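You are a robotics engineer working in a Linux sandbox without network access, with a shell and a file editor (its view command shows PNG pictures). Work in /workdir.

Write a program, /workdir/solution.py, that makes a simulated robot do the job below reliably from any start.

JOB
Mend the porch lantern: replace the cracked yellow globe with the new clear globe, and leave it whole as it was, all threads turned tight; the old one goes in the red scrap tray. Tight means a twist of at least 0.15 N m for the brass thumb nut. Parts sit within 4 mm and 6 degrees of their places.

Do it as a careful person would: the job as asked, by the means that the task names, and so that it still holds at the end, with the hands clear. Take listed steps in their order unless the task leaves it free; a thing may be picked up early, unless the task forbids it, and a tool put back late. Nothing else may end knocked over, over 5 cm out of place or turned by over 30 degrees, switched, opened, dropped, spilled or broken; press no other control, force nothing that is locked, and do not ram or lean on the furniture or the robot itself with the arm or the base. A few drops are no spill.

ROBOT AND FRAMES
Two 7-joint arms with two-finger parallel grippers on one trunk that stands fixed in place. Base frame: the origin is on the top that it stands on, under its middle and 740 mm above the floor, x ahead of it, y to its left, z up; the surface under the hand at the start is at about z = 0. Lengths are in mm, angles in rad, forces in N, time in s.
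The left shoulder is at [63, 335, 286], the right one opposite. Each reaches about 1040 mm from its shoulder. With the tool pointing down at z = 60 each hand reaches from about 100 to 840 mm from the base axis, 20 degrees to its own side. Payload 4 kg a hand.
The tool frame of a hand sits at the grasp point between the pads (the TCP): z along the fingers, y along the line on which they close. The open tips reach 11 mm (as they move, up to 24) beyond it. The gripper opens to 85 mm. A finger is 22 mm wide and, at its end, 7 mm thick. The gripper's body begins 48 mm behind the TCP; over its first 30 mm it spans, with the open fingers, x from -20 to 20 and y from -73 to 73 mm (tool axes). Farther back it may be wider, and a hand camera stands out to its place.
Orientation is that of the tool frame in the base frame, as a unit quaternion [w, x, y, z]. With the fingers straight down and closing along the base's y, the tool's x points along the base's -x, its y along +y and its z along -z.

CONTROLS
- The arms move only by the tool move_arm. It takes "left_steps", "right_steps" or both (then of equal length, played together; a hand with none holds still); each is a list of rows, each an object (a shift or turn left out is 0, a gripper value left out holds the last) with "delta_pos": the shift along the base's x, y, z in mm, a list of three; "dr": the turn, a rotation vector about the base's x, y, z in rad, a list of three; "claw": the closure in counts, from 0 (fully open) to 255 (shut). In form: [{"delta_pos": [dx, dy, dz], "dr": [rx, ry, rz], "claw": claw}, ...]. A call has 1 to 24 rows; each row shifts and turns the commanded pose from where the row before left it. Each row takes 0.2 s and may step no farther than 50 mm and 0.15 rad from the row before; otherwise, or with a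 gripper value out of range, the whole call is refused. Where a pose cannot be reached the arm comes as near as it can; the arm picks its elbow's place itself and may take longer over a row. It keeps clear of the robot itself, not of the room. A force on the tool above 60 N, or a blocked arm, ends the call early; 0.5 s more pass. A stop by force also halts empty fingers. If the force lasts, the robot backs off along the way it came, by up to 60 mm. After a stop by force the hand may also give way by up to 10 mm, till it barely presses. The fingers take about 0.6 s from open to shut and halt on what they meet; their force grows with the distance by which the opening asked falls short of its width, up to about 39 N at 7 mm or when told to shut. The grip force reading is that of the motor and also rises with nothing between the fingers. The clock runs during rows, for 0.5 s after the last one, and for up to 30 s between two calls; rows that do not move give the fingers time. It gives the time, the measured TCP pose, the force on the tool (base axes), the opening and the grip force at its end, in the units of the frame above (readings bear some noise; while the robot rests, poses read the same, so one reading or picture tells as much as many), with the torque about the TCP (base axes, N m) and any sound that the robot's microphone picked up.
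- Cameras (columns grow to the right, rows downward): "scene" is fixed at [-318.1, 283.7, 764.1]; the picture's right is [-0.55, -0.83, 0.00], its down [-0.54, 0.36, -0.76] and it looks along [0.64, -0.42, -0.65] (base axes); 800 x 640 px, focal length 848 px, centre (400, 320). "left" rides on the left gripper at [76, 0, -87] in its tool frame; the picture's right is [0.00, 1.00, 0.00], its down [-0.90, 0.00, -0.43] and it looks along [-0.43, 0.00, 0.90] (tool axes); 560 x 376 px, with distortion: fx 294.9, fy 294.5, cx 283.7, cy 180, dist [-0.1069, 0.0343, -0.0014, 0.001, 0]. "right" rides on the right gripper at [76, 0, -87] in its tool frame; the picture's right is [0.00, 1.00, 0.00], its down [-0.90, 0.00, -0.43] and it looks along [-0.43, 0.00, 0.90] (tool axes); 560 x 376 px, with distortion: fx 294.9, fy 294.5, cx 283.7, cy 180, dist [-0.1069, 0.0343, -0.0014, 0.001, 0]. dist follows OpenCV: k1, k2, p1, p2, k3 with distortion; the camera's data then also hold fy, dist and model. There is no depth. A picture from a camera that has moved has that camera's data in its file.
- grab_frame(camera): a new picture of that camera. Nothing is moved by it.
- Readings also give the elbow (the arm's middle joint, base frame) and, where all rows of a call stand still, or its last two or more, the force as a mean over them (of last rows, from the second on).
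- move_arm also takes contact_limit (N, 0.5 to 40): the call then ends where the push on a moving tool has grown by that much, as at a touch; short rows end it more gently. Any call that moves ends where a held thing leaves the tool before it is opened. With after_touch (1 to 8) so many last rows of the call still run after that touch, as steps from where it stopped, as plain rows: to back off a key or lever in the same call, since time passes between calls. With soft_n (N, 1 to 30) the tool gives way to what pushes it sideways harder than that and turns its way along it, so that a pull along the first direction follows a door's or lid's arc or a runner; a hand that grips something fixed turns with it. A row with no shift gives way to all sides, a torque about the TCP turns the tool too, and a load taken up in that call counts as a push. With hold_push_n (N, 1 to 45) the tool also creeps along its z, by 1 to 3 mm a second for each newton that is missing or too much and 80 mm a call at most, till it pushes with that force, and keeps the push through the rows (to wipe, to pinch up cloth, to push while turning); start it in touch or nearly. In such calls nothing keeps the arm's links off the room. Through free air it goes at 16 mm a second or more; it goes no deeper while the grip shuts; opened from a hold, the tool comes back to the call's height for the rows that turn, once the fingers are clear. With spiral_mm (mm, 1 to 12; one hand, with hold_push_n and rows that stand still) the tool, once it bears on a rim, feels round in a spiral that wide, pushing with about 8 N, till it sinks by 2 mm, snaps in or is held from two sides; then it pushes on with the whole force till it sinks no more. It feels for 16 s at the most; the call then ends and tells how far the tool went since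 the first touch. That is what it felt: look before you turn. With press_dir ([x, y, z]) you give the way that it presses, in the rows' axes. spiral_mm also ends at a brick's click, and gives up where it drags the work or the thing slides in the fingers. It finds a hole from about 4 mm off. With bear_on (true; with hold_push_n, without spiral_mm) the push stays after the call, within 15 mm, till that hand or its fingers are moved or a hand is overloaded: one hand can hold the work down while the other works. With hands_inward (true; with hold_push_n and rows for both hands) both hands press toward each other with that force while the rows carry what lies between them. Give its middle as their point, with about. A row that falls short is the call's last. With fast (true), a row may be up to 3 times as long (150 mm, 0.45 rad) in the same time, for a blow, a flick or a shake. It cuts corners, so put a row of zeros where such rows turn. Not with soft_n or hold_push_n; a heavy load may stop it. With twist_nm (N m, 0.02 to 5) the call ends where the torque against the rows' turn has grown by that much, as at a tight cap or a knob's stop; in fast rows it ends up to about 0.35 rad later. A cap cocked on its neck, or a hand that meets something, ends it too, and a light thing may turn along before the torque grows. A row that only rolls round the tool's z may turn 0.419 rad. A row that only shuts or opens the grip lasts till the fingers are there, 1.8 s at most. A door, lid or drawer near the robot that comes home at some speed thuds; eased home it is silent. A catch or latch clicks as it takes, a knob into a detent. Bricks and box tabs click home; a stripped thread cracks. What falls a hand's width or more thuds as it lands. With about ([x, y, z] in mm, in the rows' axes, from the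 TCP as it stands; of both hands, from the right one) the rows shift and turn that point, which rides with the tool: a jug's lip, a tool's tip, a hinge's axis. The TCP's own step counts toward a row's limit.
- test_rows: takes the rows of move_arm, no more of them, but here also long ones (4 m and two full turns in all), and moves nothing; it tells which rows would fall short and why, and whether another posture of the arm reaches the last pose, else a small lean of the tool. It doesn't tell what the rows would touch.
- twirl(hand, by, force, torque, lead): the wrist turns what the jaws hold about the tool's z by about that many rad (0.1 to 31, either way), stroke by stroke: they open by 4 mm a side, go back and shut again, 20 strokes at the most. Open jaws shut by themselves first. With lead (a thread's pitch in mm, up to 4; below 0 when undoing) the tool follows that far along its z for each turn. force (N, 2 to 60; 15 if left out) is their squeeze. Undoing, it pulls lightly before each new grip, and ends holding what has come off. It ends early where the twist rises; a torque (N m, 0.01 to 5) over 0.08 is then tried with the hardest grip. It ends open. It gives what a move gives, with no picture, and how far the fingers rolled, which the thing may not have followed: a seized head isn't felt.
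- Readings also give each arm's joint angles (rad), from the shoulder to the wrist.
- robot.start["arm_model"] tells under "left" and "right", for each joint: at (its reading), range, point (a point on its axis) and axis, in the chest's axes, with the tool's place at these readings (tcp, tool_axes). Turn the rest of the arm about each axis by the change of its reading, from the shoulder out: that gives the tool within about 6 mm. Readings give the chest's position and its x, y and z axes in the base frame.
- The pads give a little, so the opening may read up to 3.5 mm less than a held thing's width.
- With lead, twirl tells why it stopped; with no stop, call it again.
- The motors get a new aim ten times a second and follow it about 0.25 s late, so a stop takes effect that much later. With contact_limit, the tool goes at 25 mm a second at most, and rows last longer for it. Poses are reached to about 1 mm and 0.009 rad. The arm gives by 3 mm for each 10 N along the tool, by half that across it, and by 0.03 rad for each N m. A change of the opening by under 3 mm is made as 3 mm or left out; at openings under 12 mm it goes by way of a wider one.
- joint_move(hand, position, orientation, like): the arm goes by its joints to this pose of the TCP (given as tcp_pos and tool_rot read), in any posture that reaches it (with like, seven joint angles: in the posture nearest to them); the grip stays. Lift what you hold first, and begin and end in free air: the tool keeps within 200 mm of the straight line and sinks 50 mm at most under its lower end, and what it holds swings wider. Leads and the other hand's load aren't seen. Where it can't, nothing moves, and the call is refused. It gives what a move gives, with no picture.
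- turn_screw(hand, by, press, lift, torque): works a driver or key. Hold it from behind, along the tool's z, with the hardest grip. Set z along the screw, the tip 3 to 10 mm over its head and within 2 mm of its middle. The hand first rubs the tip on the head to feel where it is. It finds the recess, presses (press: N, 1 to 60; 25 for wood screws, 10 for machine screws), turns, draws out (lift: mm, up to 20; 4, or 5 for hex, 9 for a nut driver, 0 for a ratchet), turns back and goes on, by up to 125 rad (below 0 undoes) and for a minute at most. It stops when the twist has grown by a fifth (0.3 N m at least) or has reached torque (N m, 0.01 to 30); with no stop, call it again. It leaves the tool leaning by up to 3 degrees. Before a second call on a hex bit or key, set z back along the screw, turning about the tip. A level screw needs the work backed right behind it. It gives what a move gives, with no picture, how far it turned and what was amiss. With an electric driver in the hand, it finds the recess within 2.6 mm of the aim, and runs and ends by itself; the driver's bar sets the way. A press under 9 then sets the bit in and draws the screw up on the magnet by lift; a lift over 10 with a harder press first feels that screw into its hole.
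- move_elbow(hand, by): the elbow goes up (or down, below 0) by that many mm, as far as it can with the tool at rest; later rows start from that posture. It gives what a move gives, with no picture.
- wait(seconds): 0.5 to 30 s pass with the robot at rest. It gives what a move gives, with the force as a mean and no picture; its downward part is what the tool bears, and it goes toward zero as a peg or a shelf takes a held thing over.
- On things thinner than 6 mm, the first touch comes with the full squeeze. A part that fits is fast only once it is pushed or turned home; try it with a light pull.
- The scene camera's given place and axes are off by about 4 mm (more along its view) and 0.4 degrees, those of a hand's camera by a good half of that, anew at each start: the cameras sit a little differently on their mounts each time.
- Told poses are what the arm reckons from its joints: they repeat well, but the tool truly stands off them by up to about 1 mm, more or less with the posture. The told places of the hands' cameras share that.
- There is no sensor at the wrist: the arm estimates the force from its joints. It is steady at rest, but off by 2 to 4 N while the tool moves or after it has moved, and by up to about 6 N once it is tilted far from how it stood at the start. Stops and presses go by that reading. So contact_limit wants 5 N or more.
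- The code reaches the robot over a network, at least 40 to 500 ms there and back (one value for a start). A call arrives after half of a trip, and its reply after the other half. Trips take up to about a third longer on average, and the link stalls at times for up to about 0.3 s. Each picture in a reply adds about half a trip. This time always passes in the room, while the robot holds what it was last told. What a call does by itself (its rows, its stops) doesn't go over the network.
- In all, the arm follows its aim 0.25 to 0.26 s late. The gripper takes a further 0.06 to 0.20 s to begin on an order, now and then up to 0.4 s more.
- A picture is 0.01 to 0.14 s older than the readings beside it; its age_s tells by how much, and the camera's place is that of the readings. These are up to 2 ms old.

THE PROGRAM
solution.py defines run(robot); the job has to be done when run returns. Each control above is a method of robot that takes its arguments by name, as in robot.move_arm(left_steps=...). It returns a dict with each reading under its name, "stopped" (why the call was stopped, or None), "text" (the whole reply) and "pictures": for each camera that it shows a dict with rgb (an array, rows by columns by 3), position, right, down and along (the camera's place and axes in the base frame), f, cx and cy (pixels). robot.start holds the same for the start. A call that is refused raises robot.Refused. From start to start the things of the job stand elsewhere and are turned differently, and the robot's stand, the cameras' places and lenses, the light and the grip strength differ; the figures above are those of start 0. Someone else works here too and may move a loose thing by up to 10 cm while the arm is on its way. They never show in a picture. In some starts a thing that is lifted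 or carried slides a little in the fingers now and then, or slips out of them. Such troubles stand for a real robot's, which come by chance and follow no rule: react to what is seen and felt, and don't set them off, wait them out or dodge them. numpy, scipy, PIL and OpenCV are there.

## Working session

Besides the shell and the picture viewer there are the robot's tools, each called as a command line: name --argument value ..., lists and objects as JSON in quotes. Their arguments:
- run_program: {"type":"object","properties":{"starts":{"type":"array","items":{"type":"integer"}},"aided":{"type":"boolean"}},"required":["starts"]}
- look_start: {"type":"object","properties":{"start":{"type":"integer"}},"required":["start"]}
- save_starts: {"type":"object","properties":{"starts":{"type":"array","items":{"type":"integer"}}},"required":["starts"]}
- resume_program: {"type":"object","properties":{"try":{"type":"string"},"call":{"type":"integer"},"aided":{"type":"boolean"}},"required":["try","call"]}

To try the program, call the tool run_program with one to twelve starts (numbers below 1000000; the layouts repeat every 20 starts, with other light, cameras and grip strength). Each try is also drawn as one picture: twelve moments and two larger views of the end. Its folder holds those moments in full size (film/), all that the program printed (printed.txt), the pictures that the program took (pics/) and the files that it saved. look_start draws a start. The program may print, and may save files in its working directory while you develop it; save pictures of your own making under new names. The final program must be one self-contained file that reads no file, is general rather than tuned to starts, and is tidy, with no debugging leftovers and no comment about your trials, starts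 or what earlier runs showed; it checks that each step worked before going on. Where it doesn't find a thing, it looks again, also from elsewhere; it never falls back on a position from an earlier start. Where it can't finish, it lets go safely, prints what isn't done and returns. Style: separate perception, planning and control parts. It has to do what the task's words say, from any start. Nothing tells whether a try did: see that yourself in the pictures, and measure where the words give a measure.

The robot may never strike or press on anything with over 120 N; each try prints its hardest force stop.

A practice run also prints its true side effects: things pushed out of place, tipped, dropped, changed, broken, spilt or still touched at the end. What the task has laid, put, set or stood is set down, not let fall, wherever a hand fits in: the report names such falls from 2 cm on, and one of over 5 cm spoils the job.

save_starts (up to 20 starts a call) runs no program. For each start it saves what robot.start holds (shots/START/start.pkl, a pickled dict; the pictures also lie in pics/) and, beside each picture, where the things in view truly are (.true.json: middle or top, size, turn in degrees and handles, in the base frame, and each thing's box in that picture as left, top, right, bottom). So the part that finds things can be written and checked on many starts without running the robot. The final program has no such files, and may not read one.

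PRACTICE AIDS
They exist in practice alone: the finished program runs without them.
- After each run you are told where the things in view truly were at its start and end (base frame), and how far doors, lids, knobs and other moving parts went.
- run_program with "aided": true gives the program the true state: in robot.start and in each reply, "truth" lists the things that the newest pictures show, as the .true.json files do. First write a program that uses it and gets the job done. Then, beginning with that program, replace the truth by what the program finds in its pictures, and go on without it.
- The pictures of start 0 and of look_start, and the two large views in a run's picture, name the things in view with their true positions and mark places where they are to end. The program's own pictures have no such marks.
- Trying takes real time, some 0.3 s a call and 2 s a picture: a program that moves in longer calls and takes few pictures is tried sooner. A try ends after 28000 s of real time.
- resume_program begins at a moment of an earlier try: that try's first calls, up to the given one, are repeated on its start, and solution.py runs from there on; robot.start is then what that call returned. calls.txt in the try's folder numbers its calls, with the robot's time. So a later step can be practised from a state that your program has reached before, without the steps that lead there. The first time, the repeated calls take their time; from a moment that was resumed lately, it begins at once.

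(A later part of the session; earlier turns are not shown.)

```bash
cd /workdir && wc -l src/*.py && cat src/00_head.py src/10_shapes.py src/20_view.py
```

```text
   49 src/00_head.py
  141 src/10_shapes.py
  178 src/20_view.py
   87 src/30_find.py
  153 src/35_world.py
  185 src/40_plan.py
  219 src/50_arm.py
  499 src/60_job.py
 1511 total
"""Mend the porch lantern.

The lantern is a stack on a central rod: globe, reflector, hood and thumb nut. The program takes
the stack apart, sets the cracked globe in the scrap tray, builds the stack up again round the
clear globe and turns the nut tight. Lengths are in mm, angles in rad, all in the base frame.
"""
import contextlib
import functools
import math
from dataclasses import dataclass, field

import cv2
import numpy as np
from scipy.spatial.transform import Rotation

UP = np.array([0.0, 0.0, 1.0])
QUARTER = math.pi / 2


def turn(vector):
    """The rotation matrix of a rotation vector."""
    return Rotation.from_rotvec(vector).as_matrix()


def unit(vector):
    return vector / np.linalg.norm(vector, axis=-1, keepdims=True)


def wrap(angle):
    return (angle + math.pi) % math.tau - math.pi


class Trouble(Exception):
    """A step did not work."""


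class Refusal(Trouble):
    """The robot refused a call."""


def pointing(heading, lean=0.0):
    """The tool's axes with the camera standing out toward the heading and the pads upright.

    With no lean the fingers point down; a lean swings them toward the heading.
    """
    c, s = math.cos(heading), math.sin(heading)
    return turn([lean * s, -lean * c, 0]) @ np.array([[c, s, 0.0], [s, -c, 0.0], [0.0, 0.0, -1.0]])


# ======================================================================================
# The things
# ======================================================================================

@dataclass(eq=False)
class Shape:
    """A thing that is round, or rounded, about its axis. Pairs are (radius, height over its foot)."""
    name: str
    colour: str
    profile: list           # the outer wall, from the foot up
    contour: list           # rings whose hull is a clear outline in a picture
    creases: list           # rings that show as edges inside the outline
    paint: list             # rings on which the colour shows
    rests: tuple = (0,)     # the ways it can rest, in quarter turns from upright
    rights_from: float = 0  # the tilt from which it drops back to upright
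    hollow: bool = False
    stretch: float = 1.0    # length over width
    squareness: float = 2   # the exponent of its rings, 2 for circles

    @property
    def radius(self):
        return max(r for r, _ in self.profile)

    @property
    def height(self):
        return self.profile[-1][1]

    def radial(self, x, y):
        """The radius of the ring through (x, y)."""
        n = self.squareness
        return (np.abs(x / self.stretch) ** n + np.abs(y) ** n) ** (1 / n)


NUT_WALL = [(13, 0.5), (13, 14.5), (11.2, 17.5), (6.8, 20.8), (2, 22)]
GLOBE_WALL = [(28, 0), (28, 75)]
TRAY_WALL = [(58, 0), (60, 30)]
NUT = Shape("brass thumb nut", "yellow", NUT_WALL, NUT_WALL, [(13, 0.5), (3, 0)],
            [(8, 0), (13, 8), (11, 18), (6, 21.4)], (0, 1, 2), 0.55)
HOOD = Shape("hood", "green", [(50, 0), (50, 2), (22, 12), (22, 23), (20.3, 25)],
             [(50, 0), (50, 2)], [(20.3, 25), (3.5, 25)], [(40, 0), (44, 4.2), (32, 8.5), (17, 25)],
             (0, 2), 1.1)
REFLECTOR = Shape("reflector", "white",
                  [(23.5, 0), (23.5, 6), (29.3, 6.01), (29.3, 8.5), (13, 8.51), (13, 20)],
                  [(29.3, 6), (29.3, 8.5)], [(5.5, 20), (5.5, 0)],
                  [(16, 0), (25, 8.6), (19, 8.6), (9.5, 20)], (0, 2), 1.3)
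OLD_GLOBE = Shape("cracked globe", "yellow", GLOBE_WALL, GLOBE_WALL, [(28, 75), (25, 75)],
                  [(28, 30), (28, 55), (24.9, 30), (24.9, 55)], (0, 1), 0.25, hollow=True)
NEW_GLOBE = Shape("clear globe", "pale", GLOBE_WALL, GLOBE_WALL, [(28, 75), (25, 75)],
                  [(28, 45), (28, 60), (26.5, 75)], (0, 1), 0.25, hollow=True)
BASE = Shape("lantern", "green",
             [(58, 0), (58, 40), (52, 51), (35, 60), (36, 72), (36, 80), (9, 80.01), (9, 130),
              (5, 133), (5, 169), (3, 169.01), (3, 182)],
             [(58, 2), (58, 40), (52, 51)], [(36, 80)], [(51, 51.6), (44, 55.4)])
TRAY = Shape("scrap tray", "red", TRAY_WALL, TRAY_WALL, [(60, 30)], [(22, 4), (44, 4), (58, 30)],
             hollow=True, stretch=1.25, squareness=12)

# How high each part's foot stands in the whole lantern.
SEAT = {OLD_GLOBE: 72.0, NEW_GLOBE: 72.0, REFLECTOR: 141.0, HOOD: 148.0, NUT: 173.0}
THREAD_START = 179.0        # the height of the nut's foot where its thread begins to take
THREAD_PITCH = 1.0
TRAY_FLOOR = 4.0
TABLE_MIDDLE, TABLE_REACH = (200, 0), 600       # the square in which things are looked for


@dataclass
class Body:
    """A shape at a place: the middle of its foot and its own axes."""
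    shape: Shape
    foot: np.ndarray
    axes: np.ndarray = field(default_factory=lambda: np.eye(3))

    @property
    def axis(self):
        return self.axes[:, 2]

    @property
    def middle(self):
        return self.foot + self.axis * self.shape.height / 2

    @property
    def quarters(self):
        """How it rests: 0 upright, 1 on its side, 2 upside down."""
        return round(1 - self.axis[2])

    @property
    def bottom(self):
        return min(self.ring(r, z, 24)[0][:, 2].min() for r, z in self.shape.profile)

    def ring(self, radius, height, count=72):
        """Points and tangents of a ring round the axis."""
        angle = np.linspace(0, math.tau, count, endpoint=False)
        x, y = np.cos(angle), np.sin(angle)
        spokes = (np.column_stack([x, y]) / self.shape.radial(x, y)[:, None]) @ self.axes[:, :2].T
        tangents = unit(np.roll(spokes, -1, axis=0) - np.roll(spokes, 1, axis=0))
        return self.foot + height * self.axis + radius * spokes, tangents

    def contains(self, points):
        x, y, z = np.moveaxis((points - self.foot) @ self.axes, -1, 0)
        radial = self.shape.radial(x, y)
        radii, heights = np.transpose(self.shape.profile)
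        wall = np.interp(z, heights, radii, left=0, right=0)
        inside = (radial < wall - 0.6) & (z > 0.3) & (z < self.shape.height - 0.3)
        return inside & (radial > wall - 3) if self.shape.hollow else inside

    def gap(self, points):
        """About how far the points are from the cylinder round the body."""
        x, y, z = np.moveaxis((points - self.foot) @ self.axes, -1, 0)
        return np.maximum(self.shape.radial(x, y) - self.shape.radius,
                          np.abs(z - self.shape.height / 2) - self.shape.height / 2)

    def blocks(self, points):
        """Which points lie in the room that the body takes up; the tray is open."""
        gap = self.gap(points)
        if self.shape is TRAY:
            return (gap < 0) & (self.gap(points * [1, 1, 0] + 15 * UP) > -9)
        return gap < 0

    def moved(self, move, pivot):
        """The body after a move: a shift and a rotation vector about the pivot."""
        spin = turn(move[3:])
        return Body(self.shape, pivot + move[:3] + spin @ (self.foot - pivot), spin @ self.axes)

    def shifted(self, shift):
        return Body(self.shape, self.foot + shift, self.axes)


def standing(shape, xy, height=0.0):
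    return Body(shape, np.array([xy[0], xy[1], height], float))


def resting(shape, point, quarters, yaw=0.0):
    """A shape that rests on this point, tipped by so many quarter turns toward the yaw."""
    body = Body(shape, np.zeros(3), turn(yaw * UP) @ turn([0, quarters * QUARTER, 0]))
    return body.shifted(point - [*body.middle[:2], body.bottom])


def stack(xy, parts):
    """The lantern's base at xy with these parts on it."""
    return [standing(BASE, xy)] + [standing(part, xy, SEAT[part]) for part in parts]


# ======================================================================================
# Perception
# ======================================================================================

WOOD = np.array([150.0, 112.0, 100.0], np.float32)


class View:
    """A picture with its camera, balanced so that the table's wood has a standard colour."""

    def __init__(self, picture, offset=(0, 0, 0), blinds=()):
        self.axes = np.column_stack([picture["right"], picture["down"], picture["along"]])
        self.eye = np.asarray(picture["position"], float) + self.axes @ np.asarray(offset, float)
        self.focal = np.float32([picture["f"], picture.get("fy", picture["f"])])
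        self.centre = np.float32([picture["cx"], picture["cy"]])
        self.distortion = np.float32(picture.get("dist", np.zeros(5)))
        self.blinds = list(blinds)
        self.size = np.array(picture["rgb"].shape[1::-1])
        self.rgb = self._balanced(cv2.GaussianBlur(picture["rgb"].astype(np.float32), (0, 0), 0.7))
        self.edges, self.colour = functools.cache(self._edges), functools.cache(self._colour)

    @staticmethod
    def _balanced(rgb):
        r, g, b = (rgb[::4, ::4] + 1).reshape(-1, 3).T
        wood = (r > 1.15 * g) & (r < 1.75 * g) & (b > 0.7 * g) & (b < 1.08 * g) & (g > 25)
        if wood.mean() < 0.03:
            return rgb
        return rgb * (WOOD / np.median([r[wood], g[wood], b[wood]], axis=1)).astype(np.float32)

    def _edges(self, shiny):
        """The gradient's structure tensor; for shiny brass that of the hue, free of highlights."""
        image = self.rgb
        if shiny:
            r, g, b = np.moveaxis(image + 3, 2, 0)
            image = 250 * np.clip(2 * b / (r + g), 0.4, 0.75)[..., None]
        gx, gy = (np.atleast_3d(cv2.Sobel(image, cv2.CV_32F, *order, scale=1 / 8))
                  for order in ((1, 0), (0, 1)))
        return np.dstack([(gx * gx).mean(2), (gx * gy).mean(2), (gy * gy).mean(2)])

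    def _colour(self, name):
        """Where the picture has this colour, from 0 to 1."""
        r, g, b = np.moveaxis(self.rgb + 4, 2, 0)
        margins = {
            "green": lambda: np.minimum(g / r - 1.1, g / b - 0.9),
            "yellow": lambda: np.minimum(0.72 - b / g, g / r - 0.38),
            "red": lambda: np.minimum(r / g - 1.85, b / g - 0.4),
            "pale": lambda: np.minimum.reduce([b / r - 0.85, 1.22 - g / r, g / WOOD[1] - 1.15]),
            "white": lambda: np.minimum.reduce([g / r - 0.77, 1.22 - g / r, b / g - 0.8,
                                                g / WOOD[1] - 1.2]),
            "wood": lambda: np.minimum.reduce([r / g - 1.17, 1.62 - r / g, b / g - 0.76,
                                               1.08 - b / g, g / WOOD[1] - 0.35,
                                               1.65 - g / WOOD[1]]) * 3,
        }
        return np.clip(0.5 + margins[name]() / 0.1, 0, 1).astype(np.float32)

    def project(self, points):
        x, y, depth = (self.axes.T @ (points - self.eye).reshape(-1, 3).T).astype(np.float32)
        depth = np.maximum(depth, 1)
        x, y = x / depth, y / depth
        k1, k2, p1, p2, k3 = self.distortion
        r2 = np.minimum(x * x + y * y, 3)
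        gain = 1 + r2 * (k1 + r2 * (k2 + r2 * k3)) + 2 * p1 * y + 2 * p2 * x
        column = (x * gain + p2 * r2) * self.focal[0] + self.centre[0]
        row = (y * gain + p1 * r2) * self.focal[1] + self.centre[1]
        return np.stack([column, row], axis=-1).reshape(*points.shape[:-1], 2)

    def sample(self, image, points):
        """The image's values at a two-dimensional array of points in space."""
        return cv2.remap(image, self.project(points), None, cv2.INTER_LINEAR)

    def frames(self, points):
        pixels = self.project(points)
        return ((pixels > 2) & (pixels < self.size - 3)).all(axis=-1)

    def sees(self, points, bodies=()):
        """Which points lie in the picture, hidden neither by the bodies nor by the own hand."""
        seen = self.frames(points)
        steps = np.concatenate([np.arange(1, 30, 1.5), np.arange(30, 260, 2.5)])
        rays = points[:, None] + steps[:, None] * unit(self.eye - points)[:, None]
        for body in [*bodies, *self.blinds]:
            seen &= ~body.contains(rays).any(axis=1)
        return seen


@dataclass
class Fingers:
    """The room that a hand's fingers take up, as far as they hide things from its camera."""
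    tcp: np.ndarray
    axes: np.ndarray
    opening: float

    def contains(self, points):
        x, y, z = np.moveaxis((points - self.tcp) @ self.axes, -1, 0)
        side = np.abs(y) - self.opening / 2
        pads = (np.abs(x) < 13) & (side > -1.5) & (side < 16) & (z < tip_reach(self.opening) + 2)
        links = (np.abs(x) < 20) & (side > -3) & (np.abs(y) < 78) & (z < -8)
        return pads | links | ((np.abs(x) < 30) & (np.abs(y) < 78) & (z < -46))


def tip_reach(opening):
    """How far the fingertips reach beyond the TCP."""
    return float(np.interp(opening, [0, 26, 44, 56, 70, 85], [24, 23.5, 22, 20, 16.5, 11]))


def outline(view, body):
    """Points and tangents along the body's edges as this view would show them."""
    rim = np.vstack([body.ring(r, z)[0] for r, z in body.shape.contour])
    corners = rim[cv2.convexHull(view.project(rim), returnPoints=False)[:, 0]]
    corners = np.vstack([corners, corners[:1]])
    run = np.linalg.norm(np.diff(view.project(corners), axis=0), axis=1)
    run = np.concatenate([[0], np.cumsum(run)])

    def along(marks):
        return np.column_stack([np.interp(marks, run, c, period=run[-1]) for c in corners.T])

    marks = np.linspace(0, run[-1], 80, endpoint=False)
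    pieces = [(along(marks), unit(along(marks + 0.5) - along(marks - 0.5) + 1e-9))]
    pieces += [body.ring(r, z, int(16 + 1.6 * r)) for r, z in body.shape.creases]
    return np.vstack([p for p, _ in pieces]), np.vstack([t for _, t in pieces])


class Match:
    """Rates how well the edges of a group of bodies lie on the edges of a picture."""

    def __init__(self, view, bodies, others, pivot, shiny=False):
        edges = [outline(view, body) for body in bodies]
        points, tangents = np.vstack([p for p, _ in edges]), np.vstack([t for _, t in edges])
        seen = view.sees(points, [*bodies, *others])
        points, tangents = points[seen], tangents[seen]
        tx, ty = unit(view.project(points + tangents) - view.project(points - tangents) + 1e-9).T
        self.view, self.pivot, self.arms = view, pivot, points - pivot
        self.tensor = view.edges(shiny)
        self.across = np.column_stack([ty * ty, -2 * tx * ty, tx * tx]).astype(np.float32)

    def rate(self, moves):
        """A rating from 0 to 1 for each move: a shift and a rotation vector about the pivot."""
        if len(self.arms) < 24:
            return np.zeros(len(moves))
        points = self.arms @ turn(moves[:, 3:]).transpose(0, 2, 1) + moves[:, None, :3] + self.pivot
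        energy = np.einsum("mpk,pk->mp", self.view.sample(self.tensor, points), self.across)
        strength = np.sqrt(np.maximum(energy, 0))
        return (strength / (strength + 6)).mean(axis=1)


def best_move(rate, spans, rounds=7):
    """The best rated mix of the given moves, each weighted between -1 and 1, and its rating."""
    spans = np.asarray(spans, float)
    random = np.random.default_rng(0)
    count = 90 * len(spans)
    weights = random.uniform(-1, 1, (6 * count, len(spans)))
    weights[0] = 0
    for _ in range(rounds):
        ratings = rate(weights @ spans)
        elite = weights[np.argsort(-ratings)[:24]]
        steps = elite[random.integers(24, size=count)] - elite[random.integers(24, size=count)]
        parents = elite[np.minimum(random.geometric(0.25, count) - 1, 23)]
        weights = np.vstack([elite, parents + steps * random.uniform(0.1, 1, (count, 1))])
    return elite[0] @ spans, float(ratings.max())


def shifts(*vectors):
    return [np.concatenate([v, np.zeros(3)]) for v in vectors]


def tilts(*vectors):
    return [np.concatenate([np.zeros(3), v]) for v in vectors]


def fit(view, bodies, spans, others=(), pivot=None, shiny=False):
    """Move the bodies as one, within the spans, onto the picture's edges."""
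    spans = np.asarray(spans, float)
    for scale in (1.0, 0.2):
        match = Match(view, bodies, others, bodies[0].middle if pivot is None else pivot, shiny)
        move, rating = best_move(match.rate, spans * scale)
        bodies = [body.moved(move, match.pivot) for body in bodies]
    return bodies, rating
```

```bash
cd /workdir && cat src/30_find.py src/35_world.py
```

```text
def paint_points(body, count):
    return np.vstack([body.ring(r, z, count)[0] for r, z in body.shape.paint])


def colour_share(view, bodies, others=()):
    """The share of the bodies' visible surface that has the right colour."""
    right = []
    for body in bodies:
        points = paint_points(body, 32)
        points = points[view.sees(points, [*bodies, *others])]
        if len(points):
            right.extend(view.sample(view.colour(body.shape.colour), points[None])[0])
    return float(np.mean(right)) if len(right) > 8 else 0.0


def poses(body, fallen):
    """The ways in which the body may stand where it is; all its rests if it may have fallen."""
    point = np.array([*body.middle[:2], body.bottom])
    if body.shape is TRAY:
        return [resting(TRAY, point, 0, k * math.pi / 4) for k in range(4)]
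    if fallen:
        return [resting(body.shape, point, quarters, k * math.pi / 4)
                for quarters in body.shape.rests for k in range(8 if quarters == 1 else 1)]
    return [body]


def sight(view, bodies, reach, others=(), fallen=False):
    """The bodies where this view shows them, within a reach along the table, and how surely."""
    sightings = []
    for first in poses(bodies[0], fallen):
        spans = shifts([reach, 0, 0], [0, reach, 0])
        if first.shape is TRAY or first.quarters == 1:
            spans += tilts(UP * math.pi / 7)
        found, rating = fit(view, [first, *bodies[1:]], spans, others, shiny=first.shape is NUT)
        sightings.append((found, rating))
    bodies, rating = max(sightings, key=lambda s: s[1])
    return bodies, rating * math.sqrt(colour_share(view, bodies, others))


def likely_shifts(views, bodies, reach, count):
    """Shifts along the table that put the bodies on their colours, with bare table round them."""
    marks = np.arange(-reach, reach, 8.0)
    grid = np.stack([*np.meshgrid(marks, marks), np.zeros((len(marks),) * 2)], axis=-1)
    shape = bodies[0].shape
    surround = np.vstack([bodies[0].ring(shape.radius * shape.stretch + 14, z, 10)[0]
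                          for z in (0, shape.height / 2)])

    def share(view, colour, points):
        return np.mean([view.sample(view.colour(colour), grid + p) for p in points], axis=0)

    total = 0
    for view in views:
        coloured = np.mean([share(view, b.shape.colour, paint_points(b, 8)) for b in bodies], axis=0)
        total += coloured ** 2 * (0.2 + share(view, "wood", surround))
    total = cv2.GaussianBlur(total, (0, 0), 0.6)
    peaks = (total == cv2.dilate(total, np.ones((9, 9)))) & (total > 0.08)
    return grid[peaks][np.argsort(-total[peaks])[:count]]


def search(views, bodies, reach, others=(), fallen=False):
    """Places where the views show the bodies, as (bodies, how surely), the surest first."""
    found = []
    for shift in likely_shifts(views, bodies, reach, 7):
        guess = [body.shifted(shift) for body in bodies]
        if any(other.gap(guess[0].middle) < 0 for other in others if other.shape is not TRAY):
            continue
        slack = 30 if bodies[0].shape is TRAY else 22 if fallen else 14
        seen = sorted((sight(view, guess, slack, others, fallen) for view in views), key=lambda s: -s[1])
        found.append((seen[0][0], float(np.mean([surety for _, surety in seen[:2]]))))
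    return sorted(found, key=lambda s: -s[1])


class Room:
    """Free space: a point is free where a camera sees past it to the table's wood."""

    def __init__(self):
        self.masks = []

    def add(self, view):
        wood = cv2.blur(view.colour("wood"), (5, 5)) > 0.6
        self.masks.append((view, wood.astype(np.float32)))

    def witnesses(self, points):
        """How many views show each point of a two-dimensional array as free."""
        return sum(view.sample(mask, points) for view, mask in self.masks)


class World:
    """Where the things are, as far as the pictures have told."""

    SURE, CERTAIN = 0.42, 0.55

    def __init__(self, fixtures):
        self.room = Room()
        self.fixtures = fixtures    # the robot's post and the feet of its arms
        self.loose = {}             # the things that rest by themselves, by their shapes
        self.mounted = [OLD_GLOBE, REFLECTOR, HOOD, NUT]
        self.rise = 0.0             # how high the topmost part sits over its seat
        self.fallen = set()         # the parts that may rest in any way
        self.ruled_out = []         # what was taken for a thing from afar, and was not

    def knows(self, shape):
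        return (BASE if shape in self.mounted else shape) in self.loose

    def body(self, shape):
        if shape not in self.mounted:
            return self.loose[shape]
        height = SEAT[shape] + self.rise * (shape is self.mounted[-1])
        return standing(shape, self.loose[BASE].foot, height)

    def bodies(self, without=()):
        return [self.body(shape) for shape in [*self.loose, *self.mounted]
                if self.knows(shape) and shape not in without]

    def group(self, shape):
        """The shapes by which a thing is recognised; the first of them rests by itself."""
        if shape is BASE or shape in self.mounted:
            return [BASE] + [part for part in self.mounted if part is not NUT]
        return [shape]

    def in_tray(self, shape):
        return (shape in self.loose and TRAY in self.loose and shape is not TRAY
                and self.loose[TRAY].gap(self.loose[shape].middle * [1, 1, 0] + 15 * UP) < -8)

    def put(self, body):
        """Note a thing that rests by itself, on the table or in the tray."""
        self.loose[body.shape] = body
        self.loose[body.shape] = body.shifted((TRAY_FLOOR * self.in_tray(body.shape) - body.bottom) * UP)

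    def mount(self, part, rise=0.0):
        self.remove(part)
        self.mounted.append(part)
        self.rise = rise

    def remove(self, part):
        self.loose.pop(part, None)
        if part in self.mounted:
            self.mounted.remove(part)
            self.rise = 0.0

    def track(self, view, shape, reach, held=()):
        """Bring a thing's place up to date from a near view. Tells whether it was seen."""
        group = self.group(shape)
        bodies, others = [self.body(s) for s in group], [*self.bodies(group), *held]
        fallen = group[0] in self.fallen
        found = [sight(view, bodies, reach, others, fallen)]
        if found[0][1] < self.CERTAIN:
            found += search([view], bodies, 160, others, fallen)
        bodies, surety = max(found, key=lambda f: f[1])
        if surety < self.SURE:
            self.ruled_out.append(self.loose.pop(group[0]))
            return False
        self.put(bodies[0])
        return True

    def discover(self, views, shape):
        """Look for a thing all over the table. Tells whether it was seen."""
        group = self.group(shape)
        guess = stack(TABLE_MIDDLE, group[1:]) if group[0] is BASE else [standing(shape, TABLE_MIDDLE)]
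        for bodies, surety in search(views, guess, TABLE_REACH, self.bodies(group), group[0] in self.fallen):
            place = bodies[0].middle[:2]
            doubted = any(b.shape is group[0] and math.dist(b.middle[:2], place) < 20 for b in self.ruled_out)
            apart = np.linalg.norm(self.fixtures - place, axis=1).min() > 65
            if apart and surety > (self.CERTAIN if doubted else self.SURE):
                self.put(bodies[0])
                return True
        return False

    def shows(self, view, part):
        """Whether the view shows the part itself where it is thought to be."""
        return sight(view, [self.body(part)], 2.5, self.bodies([part]))[1] > self.SURE

    def discover_on_rod(self, view, part):
        """Look for a part on the rod, where it may sit high and askew. Tells whether it was seen."""
        leeway = (BASE.height - SEAT[part]) / 2 if part.height < 40 else 6
        guess = standing(part, self.body(BASE).foot, SEAT[part] + leeway)
        spans = shifts([4, 0, 0], [0, 4, 0], leeway * UP)
        spans += tilts([0.2, 0, 0], [0, 0.2, 0]) * (part is not NUT)
        seen, rating = fit(view, [guess], spans, self.bodies(), shiny=part is NUT)
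        if rating * math.sqrt(colour_share(view, seen, self.bodies())) < self.SURE:
            return False
        self.mount(part, max(0.0, seen[0].middle[2] - part.height / 2 - SEAT[part]))
        return True


class Hold:
    """How a part sits between the fingers, in the tool's axes."""

    def __init__(self, body, grip, tcp, axes):
        self.shape, self.grip = body.shape, grip
        self.part = Body(body.shape, (body.foot - tcp) @ axes, axes.T @ body.axes)
        self.square_up()

    def square_up(self):
        """The pads centre the part and bring its axis into their plane."""
        part = self.part
        spin = np.cross(part.axis, unit(part.axis * [1, 0, 1]))
        self.part = part.moved(np.concatenate([-part.middle * [0, 1, 0], spin]), part.middle)

    @property
    def lean(self):
        """The lean of the tool at which the part is upright."""
        x, _, z = self.part.axis
        return wrap(math.atan2(x, -z) - QUARTER) + QUARTER

    def placed(self, tcp, axes):
        """The part in the base frame, for this pose of the tool."""
        return Body(self.shape, tcp + axes @ self.part.foot, axes @ self.part.axes)

    def follow(self, view, tcp, axes):
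        """Compare the part's outline with what is expected. Tells whether the part has slid."""
        x, y, z = axes.T
        guess = self.placed(tcp, axes)
        if self.shape is NUT:
            # Its outline is too round to tell how it has slid.
            fits = [fit(view, [guess], shifts(7 * x, 2 * y), shiny=shiny) for shiny in (False, True)]
            return abs(np.mean([(seen.foot - guess.foot) @ x for (seen,), _ in fits])) > 2.5
        spans = shifts(5 * x, 2 * y, 8 * z) + tilts(0.3 * y)
        (seen,), _ = fit(view, [guess.shifted(-3 * UP)], spans, pivot=tcp + 16 * z)
        change = np.append((seen.foot - guess.foot) @ axes, math.dist(seen.axis, guess.axis))
        if (np.abs(change) < [1.8, math.inf, 2.5, 0.06]).all():
            return False
        self.part = Body(self.shape, (seen.foot - tcp) @ axes, axes.T @ seen.axes)
        self.square_up()
        return True

    def tool_pose(self, point, heading, lean=None):
        """The tool's pose that rests the part on this point; upright unless the lean is given."""
        axes = pointing(heading, self.lean if lean is None else lean)
        part = self.placed(np.zeros(3), axes)
        return point - [*part.middle[:2], part.bottom], axes


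def camera_error(sightings):
    """A thing's true xy and the camera's offset, from (seen place, camera's axes) pairs."""
    matrix = np.vstack([np.hstack([np.eye(3)[:, :2], -axes]) for _, axes in sightings])
    solution = np.linalg.lstsq(matrix, np.concatenate([p for p, _ in sightings]), rcond=None)[0]
    return solution[:2], solution[2:]
```

```bash
cd /workdir && cat src/40_plan.py src/50_arm.py
```

```text
# ======================================================================================
# Planning
# ======================================================================================

@dataclass(frozen=True)
class Grip:
    tips: float             # the fingertips' height over the part's lowest point
    width: float
    squeeze: float = 0.0    # the opening asked
    lean: float = 0.0       # the tool's best lean

    @property
    def height(self):
        """The TCP's height over the part's lowest point."""
        return self.tips + tip_reach(self.width)

    @property
    def opening(self):
        return self.width + 20


GRIPS = {NUT: Grip(4, 26), HOOD: Grip(13, 44), REFLECTOR: Grip(9.5, 26),
         OLD_GLOBE: Grip(50, 56, 51.5), NEW_GLOBE: Grip(50, 56, 51.5)}
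# A fallen part is taken with the hand leaning back, and righted by leaning it forward.
FALLEN_GRIPS = {NUT: Grip(2.5, 26, lean=-0.5), REFLECTOR: Grip(3, 58.5, lean=-0.7),
                OLD_GLOBE: Grip(14, 56, 51.5, -0.5), NEW_GLOBE: Grip(14, 56, 51.5, -0.5)}
LEANS = (-0.7, -0.5, -0.25, 0.0, 0.25, 0.5)
MOST_LEAN = 1.2             # beyond it the wrist would meet the table
CLEAR_HEIGHT = 285.0        # nothing on the table stands as high
OVER_ROD = 200.0            # the height at which a part clears the lantern
LANTERN_HOVER = 250.0       # the TCP's height for a close look at the lantern


@dataclass
class Stance:
    """A pose of the tool for work at some place."""
    tcp: np.ndarray
    heading: float
    lean: float = 0.0
    cost: float = 0.0

    @property
    def axes(self):
        return pointing(self.heading, self.lean)


def hand_points(opening):
    """Points on the hand in the tool's axes, in three shells: its skin and two margins."""
    finger = opening / 2 + 11
    skin = [(x * depth, side * y, z) for side in (-1, 1) for x in (-1, 1)
            for depth, y, z in ((10, finger, 18), (10, finger + 6, -5), (14, 70, -30), (20, 73, -50),
                                (20, 73, -75))]
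    skin += [(48 * math.cos(a), 48 * math.sin(a), z) for a in np.arange(8) * math.tau / 8
             for z in (-95, -150, -220, -300)]
    skin += [(x, y, z) for x, z in ((70, -62), (100, -75), (100, -115)) for y in (-25, 0, 25)]
    skin = np.array(skin)
    return np.array([skin + margin * unit(skin * [1, 1, 0]) for margin in (3, 15, 32)])


def crowding(world, stance, opening, target):
    """How near the hand would come to things other than the target; infinite if it would touch."""
    points = stance.tcp + hand_points(opening) @ stance.axes.T
    known = np.zeros(points.shape[:2], bool)
    for body in world.bodies([*world.group(target), target]):
        known |= body.blocks(points)
    if known[0].any():
        return math.inf
    unseen = (world.room.witnesses(points) < 0.5) & (points[..., 2] < CLEAR_HEIGHT) & (points[..., 2] > 0)
    unseen &= np.linalg.norm((points - stance.tcp)[..., :2], axis=-1) > 62
    return float((unseen + 3.0 * known).sum(axis=1) @ [1.0, 0.3, 0.1])


def ranked(world, arm, stances, opening, target, roll):
    """The stances that the arm can take, those first that have room and are near the wrist's roll."""
    fit_ones = [s for s in stances if all(arm.posture(s.tcp + lift * UP, s.axes) for lift in (0, 90))]
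    for stance in fit_ones:
        stance.cost += crowding(world, stance, opening, target)
        stance.cost += 0.7 * abs(wrap(stance.heading - arm.bearing(stance.tcp)) - roll)
    return sorted((s for s in fit_ones if s.cost < 45), key=lambda s: s.cost)


def headings_at(arm, point):
    return arm.bearing(point) + np.arange(-11, 12) * 0.25


def grip_for(body):
    grip = (FALLEN_GRIPS if body.quarters else GRIPS).get(body.shape)
    if grip is None:
        raise Trouble(f"the {body.shape.name} lies upside down")
    return grip


def grasp(body, heading, lean):
    """The stance that brings the pads to the body's sides."""
    grip = grip_for(body)
    tips = np.array([*body.middle[:2], body.bottom + grip.tips + 11 * abs(math.sin(lean))])
    tips += 1.5 * pointing(heading)[:, 0] * (body.quarters > 0)
    tcp = tips - tip_reach(grip.width) * pointing(heading, lean)[:, 2]
    return Stance(tcp, heading, lean, 25 * abs(lean - grip.lean))


def grasps(world, arm, part, roll):
    """The stances for taking a part, the best first. One on its side is taken along its axis."""
    body = world.body(part)
    headings = headings_at(arm, body.middle)
    if body.quarters == 1:
        yaw = math.atan2(body.axis[1], body.axis[0])
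        headings = [yaw, yaw + math.pi] if part.hollow else [yaw, yaw - 0.2, yaw + 0.2]
    leans = [0.0] if part in world.mounted else LEANS
    stances = [grasp(body, heading, lean) for heading in headings for lean in leans]
    return ranked(world, arm, stances, grip_for(body).opening, part, roll)


def placings(world, arm, hold, point, target, lean=None):
    """The stances for resting the held part on a point, the best first."""
    lean = hold.lean if lean is None else lean
    stances = [Stance(hold.tool_pose(point, heading, lean)[0], heading, lean)
               for heading in headings_at(arm, point)]
    return ranked(world, arm, stances, hold.grip.opening, target, arm.roll)


def nearest_upright(hold):
    """The lean that sets the held part down as near to upright as the wrist allows, and its rest."""
    for quarters in hold.shape.rests:
        lean = hold.lean - quarters * QUARTER
        if lean < MOST_LEAN + hold.shape.rights_from:
            return min(lean, MOST_LEAN), quarters
    raise Trouble(f"the {hold.shape.name} cannot be set down as it is held")


def strain(arm, tcp):
    """How awkward it is for the arm to work at this point with the fingers down."""
    if not all(arm.posture(tcp + lift * UP, pointing(arm.bearing(tcp))) for lift in (0, 90)):
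        return 1000.0
    out = math.dist(tcp[:2], arm.shoulder[:2])
    return abs(out - 400) + 6 * max(0, 290 - out)


def within_reach(arm, tcp, axes):
    """The point itself, or else the nearest one in line with the shoulder that the arm can reach."""
    outward = unit((tcp - arm.shoulder) * [1, 1, 0])
    points = (tcp + distance * outward for distance in sorted(range(-300, 200, 10), key=abs))
    return next((point for point in points if arm.posture(point, axes)), tcp)


def carry_height(world, arm, goal):
    """How high a part has to be carried on the way to the goal."""
    way = np.array([arm.on_way_to(goal, share) for share in np.linspace(0, 1, 12)]) * [1, 1, 0]
    rim = standing(HOOD, (0, 0)).ring(60, OVER_ROD, 12)[0]
    free = world.room.witnesses(way[:, None] + rim) > 0.5
    return OVER_ROD if free.mean() > 0.96 else CLEAR_HEIGHT


def free_spots(world, arm, near):
    """Bare places on the table, with room for the hand, handy to the arm and near this point."""
    marks = np.arange(-480, 481, 20.0)
    spots = np.array([(near[0] + x, near[1] + y, 0.0) for x in marks for y in marks])

    def free_share(rings, witnesses):
        points = np.vstack([standing(HOOD, (0, 0)).ring(r, z, 24)[0] for r, z in rings])
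        return (world.room.witnesses(spots[:, None] + points) > witnesses - 0.5).mean(axis=1)

    def distance(xy):
        return np.linalg.norm(spots[:, :2] - xy[:2], axis=1)

    disc, chimney = [(r, 0) for r in (15, 40, 65, 90)], [(100, z) for z in (80, 160, 240)]
    bare = (free_share(disc, 1) + free_share(disc, 2)) / 2
    cost = distance(near) + 3000 * (1 - bare) + 1000 * (1 - free_share(chimney, 1))
    usable = (bare > 0.8) & (spots[:, 0] > arm.shoulder[0]) & (distance(arm.shoulder) > 280)
    usable &= distance(arm.rest_place * [1, -1, 0]) > 260
    for body in world.bodies():
        usable &= body.gap(spots + UP) > (125 if body.shape.height > 40 else 85)
    for fixture in world.fixtures:
        usable &= distance(fixture) > 180
    cost[usable] += [strain(arm, spot + 20 * UP) / 2 for spot in spots[usable]]
    # The floor may look like the table, so keep to the part that is known to carry things.
    carried = np.vstack([world.fixtures, *(body.foot[:2] for body in world.bodies())])
    beyond = spots[:, :2] - np.clip(spots[:, :2], carried.min(axis=0), carried.max(axis=0))
    cost += np.abs(beyond) @ [8.0, 1.5]
    while usable.any():
        spot = spots[usable][np.argmin(cost[usable])]
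        usable &= distance(spot) > 70
        yield spot


# ======================================================================================
# Control
# ======================================================================================

class Link:
    """The robot with its newest readings."""

    def __init__(self, robot):
        self.robot = robot
        self.readings = robot.start

    def call(self, control, **arguments):
        try:
            reply = getattr(self.robot, control)(**arguments)
        except self.robot.Refused as refusal:
            raise Refusal(f"{control} was refused: {refusal}") from refusal
        if "left_tcp_pos" in reply:
            self.readings = reply
        return reply


class Arm:
    """One arm with its gripper and camera."""

    STICTION = np.array([0.8, 0.8, 0.3])    # how far the tool may stick off its aim
    GIVE = 0.35                             # mm for each newton along the tool

    def __init__(self, link, hand, model):
        self.link, self.hand = link, hand
        points = np.array(model["point"])
        self.shoulder = np.array([*points[0, :2], link.readings["chest position"][2]])
        self.upper_arm = np.linalg.norm(points[3] - points[1])
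        self.forearm = np.linalg.norm(points[5] - points[3])
        self.wrist = np.linalg.norm(model["tcp"] - points[5])
        self.limits = np.array(model["range"]) + [0.07, -0.07]
        self.rest_place = self.shoulder + [220, math.copysign(140, self.shoulder[1]), 190]
        self.camera_offset, self.calibrated = np.zeros(3), False
        self.aim, self.aim_axes = self.tcp, self.axes

    def reading(self, name):
        return np.array(self.link.readings[f"{self.hand}_{name}"], float)

    @property
    def tcp(self):
        return self.reading("tcp_pos")

    @property
    def axes(self):
        return Rotation.from_quat(np.roll(self.reading("tool_rot"), -1)).as_matrix()

    @property
    def opening(self):
        return float(self.reading("opening"))

    @property
    def heading(self):
        return math.atan2(self.aim_axes[0, 1], -self.aim_axes[1, 1])

    @property
    def lean(self):
        return math.asin(np.clip(self.aim_axes[2, 0], -1, 1))

    @property
    def roll(self):
        """The heading, counted from the bearing."""
        return wrap(self.heading - self.bearing(self.aim))

    def bearing(self, point):
        return math.atan2(point[1] - self.shoulder[1], point[0] - self.shoulder[0])

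    def on_way_to(self, goal, share):
        """A point on the arc round the shoulder along which the TCP would go to the goal."""
        bearing, out, height = np.array([
            (self.bearing(end), math.dist(end[:2], self.shoulder[:2]), end[2]) for end in (self.aim, goal)
        ]).T @ [1 - share, share]
        return np.array([*self.shoulder[:2] + out * pointing(bearing)[:2, 0], height])

    def posture(self, tcp, axes):
        """The joint angles with the elbow straight up, or None."""
        wrist = tcp - self.wrist * axes[:, 2]
        out, rise = math.dist(wrist[:2], self.shoulder[:2]), wrist[2] - self.shoulder[2]
        a, b = self.upper_arm, self.forearm
        cosine = (out * out + rise * rise - a * a - b * b) / (2 * a * b)
        if not -1 < cosine < math.cos(0.35) or out < 200 or math.dist(tcp[:2], self.shoulder[:2]) < 110:
            return None
        bearing, elbow = self.bearing(wrist), math.acos(cosine)
        shoulder = math.atan2(out, rise) - math.atan2(b * math.sin(elbow), a + b * cosine)
        hand = turn([0, -shoulder - elbow, 0]) @ turn(-bearing * UP) @ axes
        twist = wrap(2 * math.atan2(hand[1, 2], hand[0, 2])) / 2
        hand = turn(-twist * UP) @ hand
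        bend, roll = math.atan2(hand[0, 2], hand[2, 2]), math.atan2(-hand[1, 0], -hand[1, 1])
        angles = [-bearing, shoulder, 0.0, elbow, twist, bend, roll]
        return angles if ((self.limits[:, 0] < angles) & (angles < self.limits[:, 1])).all() else None

    def look(self):
        picture = self.link.call("grab_frame", camera=self.hand)["pictures"][self.hand]
        return View(picture, self.camera_offset, [Fingers(self.tcp, self.axes, self.opening)])

    def holds(self, width):
        return width - 4 < self.opening < width + 2

    def play(self, rows, **options):
        """Play rows and keep track of the commanded pose. Tells whether they were stopped."""
        for first in range(0, len(rows), 24):
            part = rows[first:first + 24]
            reply = self.link.call("move_arm", **{f"{self.hand}_steps": part}, **options)
            for row in part:
                self.aim = self.aim + row.get("delta_pos", 0)
                self.aim_axes = turn(row.get("dr", [0, 0, 0])) @ self.aim_axes
            self.aim = np.clip(self.aim, self.tcp - self.STICTION, self.tcp + self.STICTION)
            lag = Rotation.from_matrix(self.axes @ self.aim_axes.T).as_rotvec()
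            if np.linalg.norm(lag) > 0.03:
                self.aim_axes = turn(lag * UP if math.hypot(*lag[:2]) < 0.03 else lag) @ self.aim_axes
            if reply["stopped"]:
                return True
        self.aim[2] -= self.GIVE * options.get("hold_push_n", 0)
        return False

    def rows_to(self, tcp, axes=None, stride=45.0):
        shift = np.asarray(tcp, float) - self.aim
        spin = np.zeros(3) if axes is None else Rotation.from_matrix(axes @ self.aim_axes.T).as_rotvec()
        count = max(1, math.ceil(np.linalg.norm(shift) / stride), math.ceil(np.linalg.norm(spin) / 0.14))
        return [{"delta_pos": (shift / count).tolist(), "dr": (spin / count).tolist()}] * count

    def rows_round(self, angle, stride=0.41):
        """Rows that roll the tool, counterclockwise as seen from behind it."""
        count = max(1, math.ceil(abs(angle) / stride))
        return [{"dr": (-self.aim_axes[:, 2] * angle / count).tolist()}] * count

    @staticmethod
    def claw(opening):
        return {"claw": int(np.clip(round((85.2 - opening) / 0.334), 0, 255))}

    def set_opening(self, opening):
        self.play([self.claw(opening)])

    def can_reach(self, tcp):
        """Whether the straight way there is clear of the robot itself."""
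        reply = self.link.call("test_rows", **{f"{self.hand}_steps": self.rows_to(tcp, stride=1000)})
        return "would fall short" not in reply["text"]

    def move(self, tcp, axes=None, stride=45.0, opening=None):
        """Go straight there through free air."""
        claw = {} if opening is None else self.claw(opening)
        for _ in range(2):
            if self.play([{**row, **claw} for row in self.rows_to(tcp, axes, stride)]):
                raise Trouble(f"the {self.hand} hand was stopped ({self.link.readings['stopped']})")
            if math.dist(self.tcp, tcp) < 3:
                return
        raise Trouble(f"the {self.hand} hand did not get to {np.round(tcp)}")

    def rise(self, height, stride=45.0):
        if self.tcp[2] < height - 2:
            self.move(np.array([*self.aim[:2], height]), stride=stride)

    def centre(self, xy, tolerance=0.45):
        """Take out the sideways error that friction in the joints leaves."""
        for _ in range(3):
            miss = np.append(xy - self.tcp[:2], 0)
            if np.linalg.norm(miss) < tolerance:
                break
            self.play([{"delta_pos": (miss * (0.55 if np.linalg.norm(miss) < 1.5 else 0.8)).tolist()}])

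    def lower(self, height):
        """Go down till the height is reached or the tool touches. Tells whether it touched."""
        return self.play(self.rows_to([*self.aim[:2], height], stride=10), contact_limit=6.0)

    def feel_for_hole(self):
        self.play([{"delta_pos": [0, 0, 0]}] * 2, hold_push_n=8.0, spiral_mm=3.5, press_dir=[0, 0, -1])

    def screw(self, angle, push, torque=None, stride=0.41):
        """Turn what the fingers hold while pressing on it. Tells how far it went and if it stopped."""
        before = self.heading
        options = {"twist_nm": torque} if torque else {}
        stopped = self.play(self.rows_round(angle, stride), hold_push_n=push, **options)
        turned = angle / 2 + wrap(self.heading - before - angle / 2)
        return abs(turned), stopped

    def jump(self, tcp, axes):
        """Go there by the joints, into the posture with the elbow up."""
        like = self.posture(tcp, axes)
        if like is None:
            raise Trouble(f"the {self.hand} hand cannot reach {np.round(tcp)}")
        orientation = np.roll(Rotation.from_matrix(axes).as_quat(), 1).tolist()
        for share in (0, 1 / 3, 1 / 2, 1):
            try:
                reply = self.link.call("joint_move", hand=self.hand, position=[float(v) for v in tcp],
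                                       orientation=orientation, like=[float(v) for v in like])
                break
            except Refusal:
                self.ease_toward(tcp, axes, share)
        else:
            return
        self.aim, self.aim_axes = np.array(tcp, float), axes
        if reply["stopped"] or math.dist(self.tcp, tcp) > 7:
            self.aim, self.aim_axes = self.tcp, self.axes
            raise Trouble(f"the {self.hand} hand was stopped ({reply['stopped']})")

    def ease_toward(self, tcp, axes, share):
        """Where the joints find no way: raise the elbow and go a share of the way by rows."""
        with contextlib.suppress(Refusal):
            self.link.call("move_elbow", hand=self.hand, by=300)
        point = self.on_way_to(tcp, share)
        goal_roll = wrap(math.atan2(axes[0, 1], -axes[1, 1]) - self.bearing(tcp))
        roll, lean = np.array([[self.roll, goal_roll], [self.lean, math.asin(axes[2, 0])]]) @ [1 - share, share]
        self.move(point, pointing(self.bearing(point) + roll, lean))

    def rest(self):
        """Go out of the way, with the camera looking over the table."""
        if math.dist(self.tcp, self.rest_place) > 10:
            self.jump(self.rest_place, pointing(math.copysign(1.25, self.shoulder[1])))

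    def make_way(self):
        """Hold the hand high up, so that the other one can work below it."""
        aloft = self.shoulder + [510, math.copysign(110, self.shoulder[1]), 500]
        if math.dist(self.tcp, aloft) > 10:
            self.jump(aloft, pointing(self.bearing(aloft), 1.4))
```

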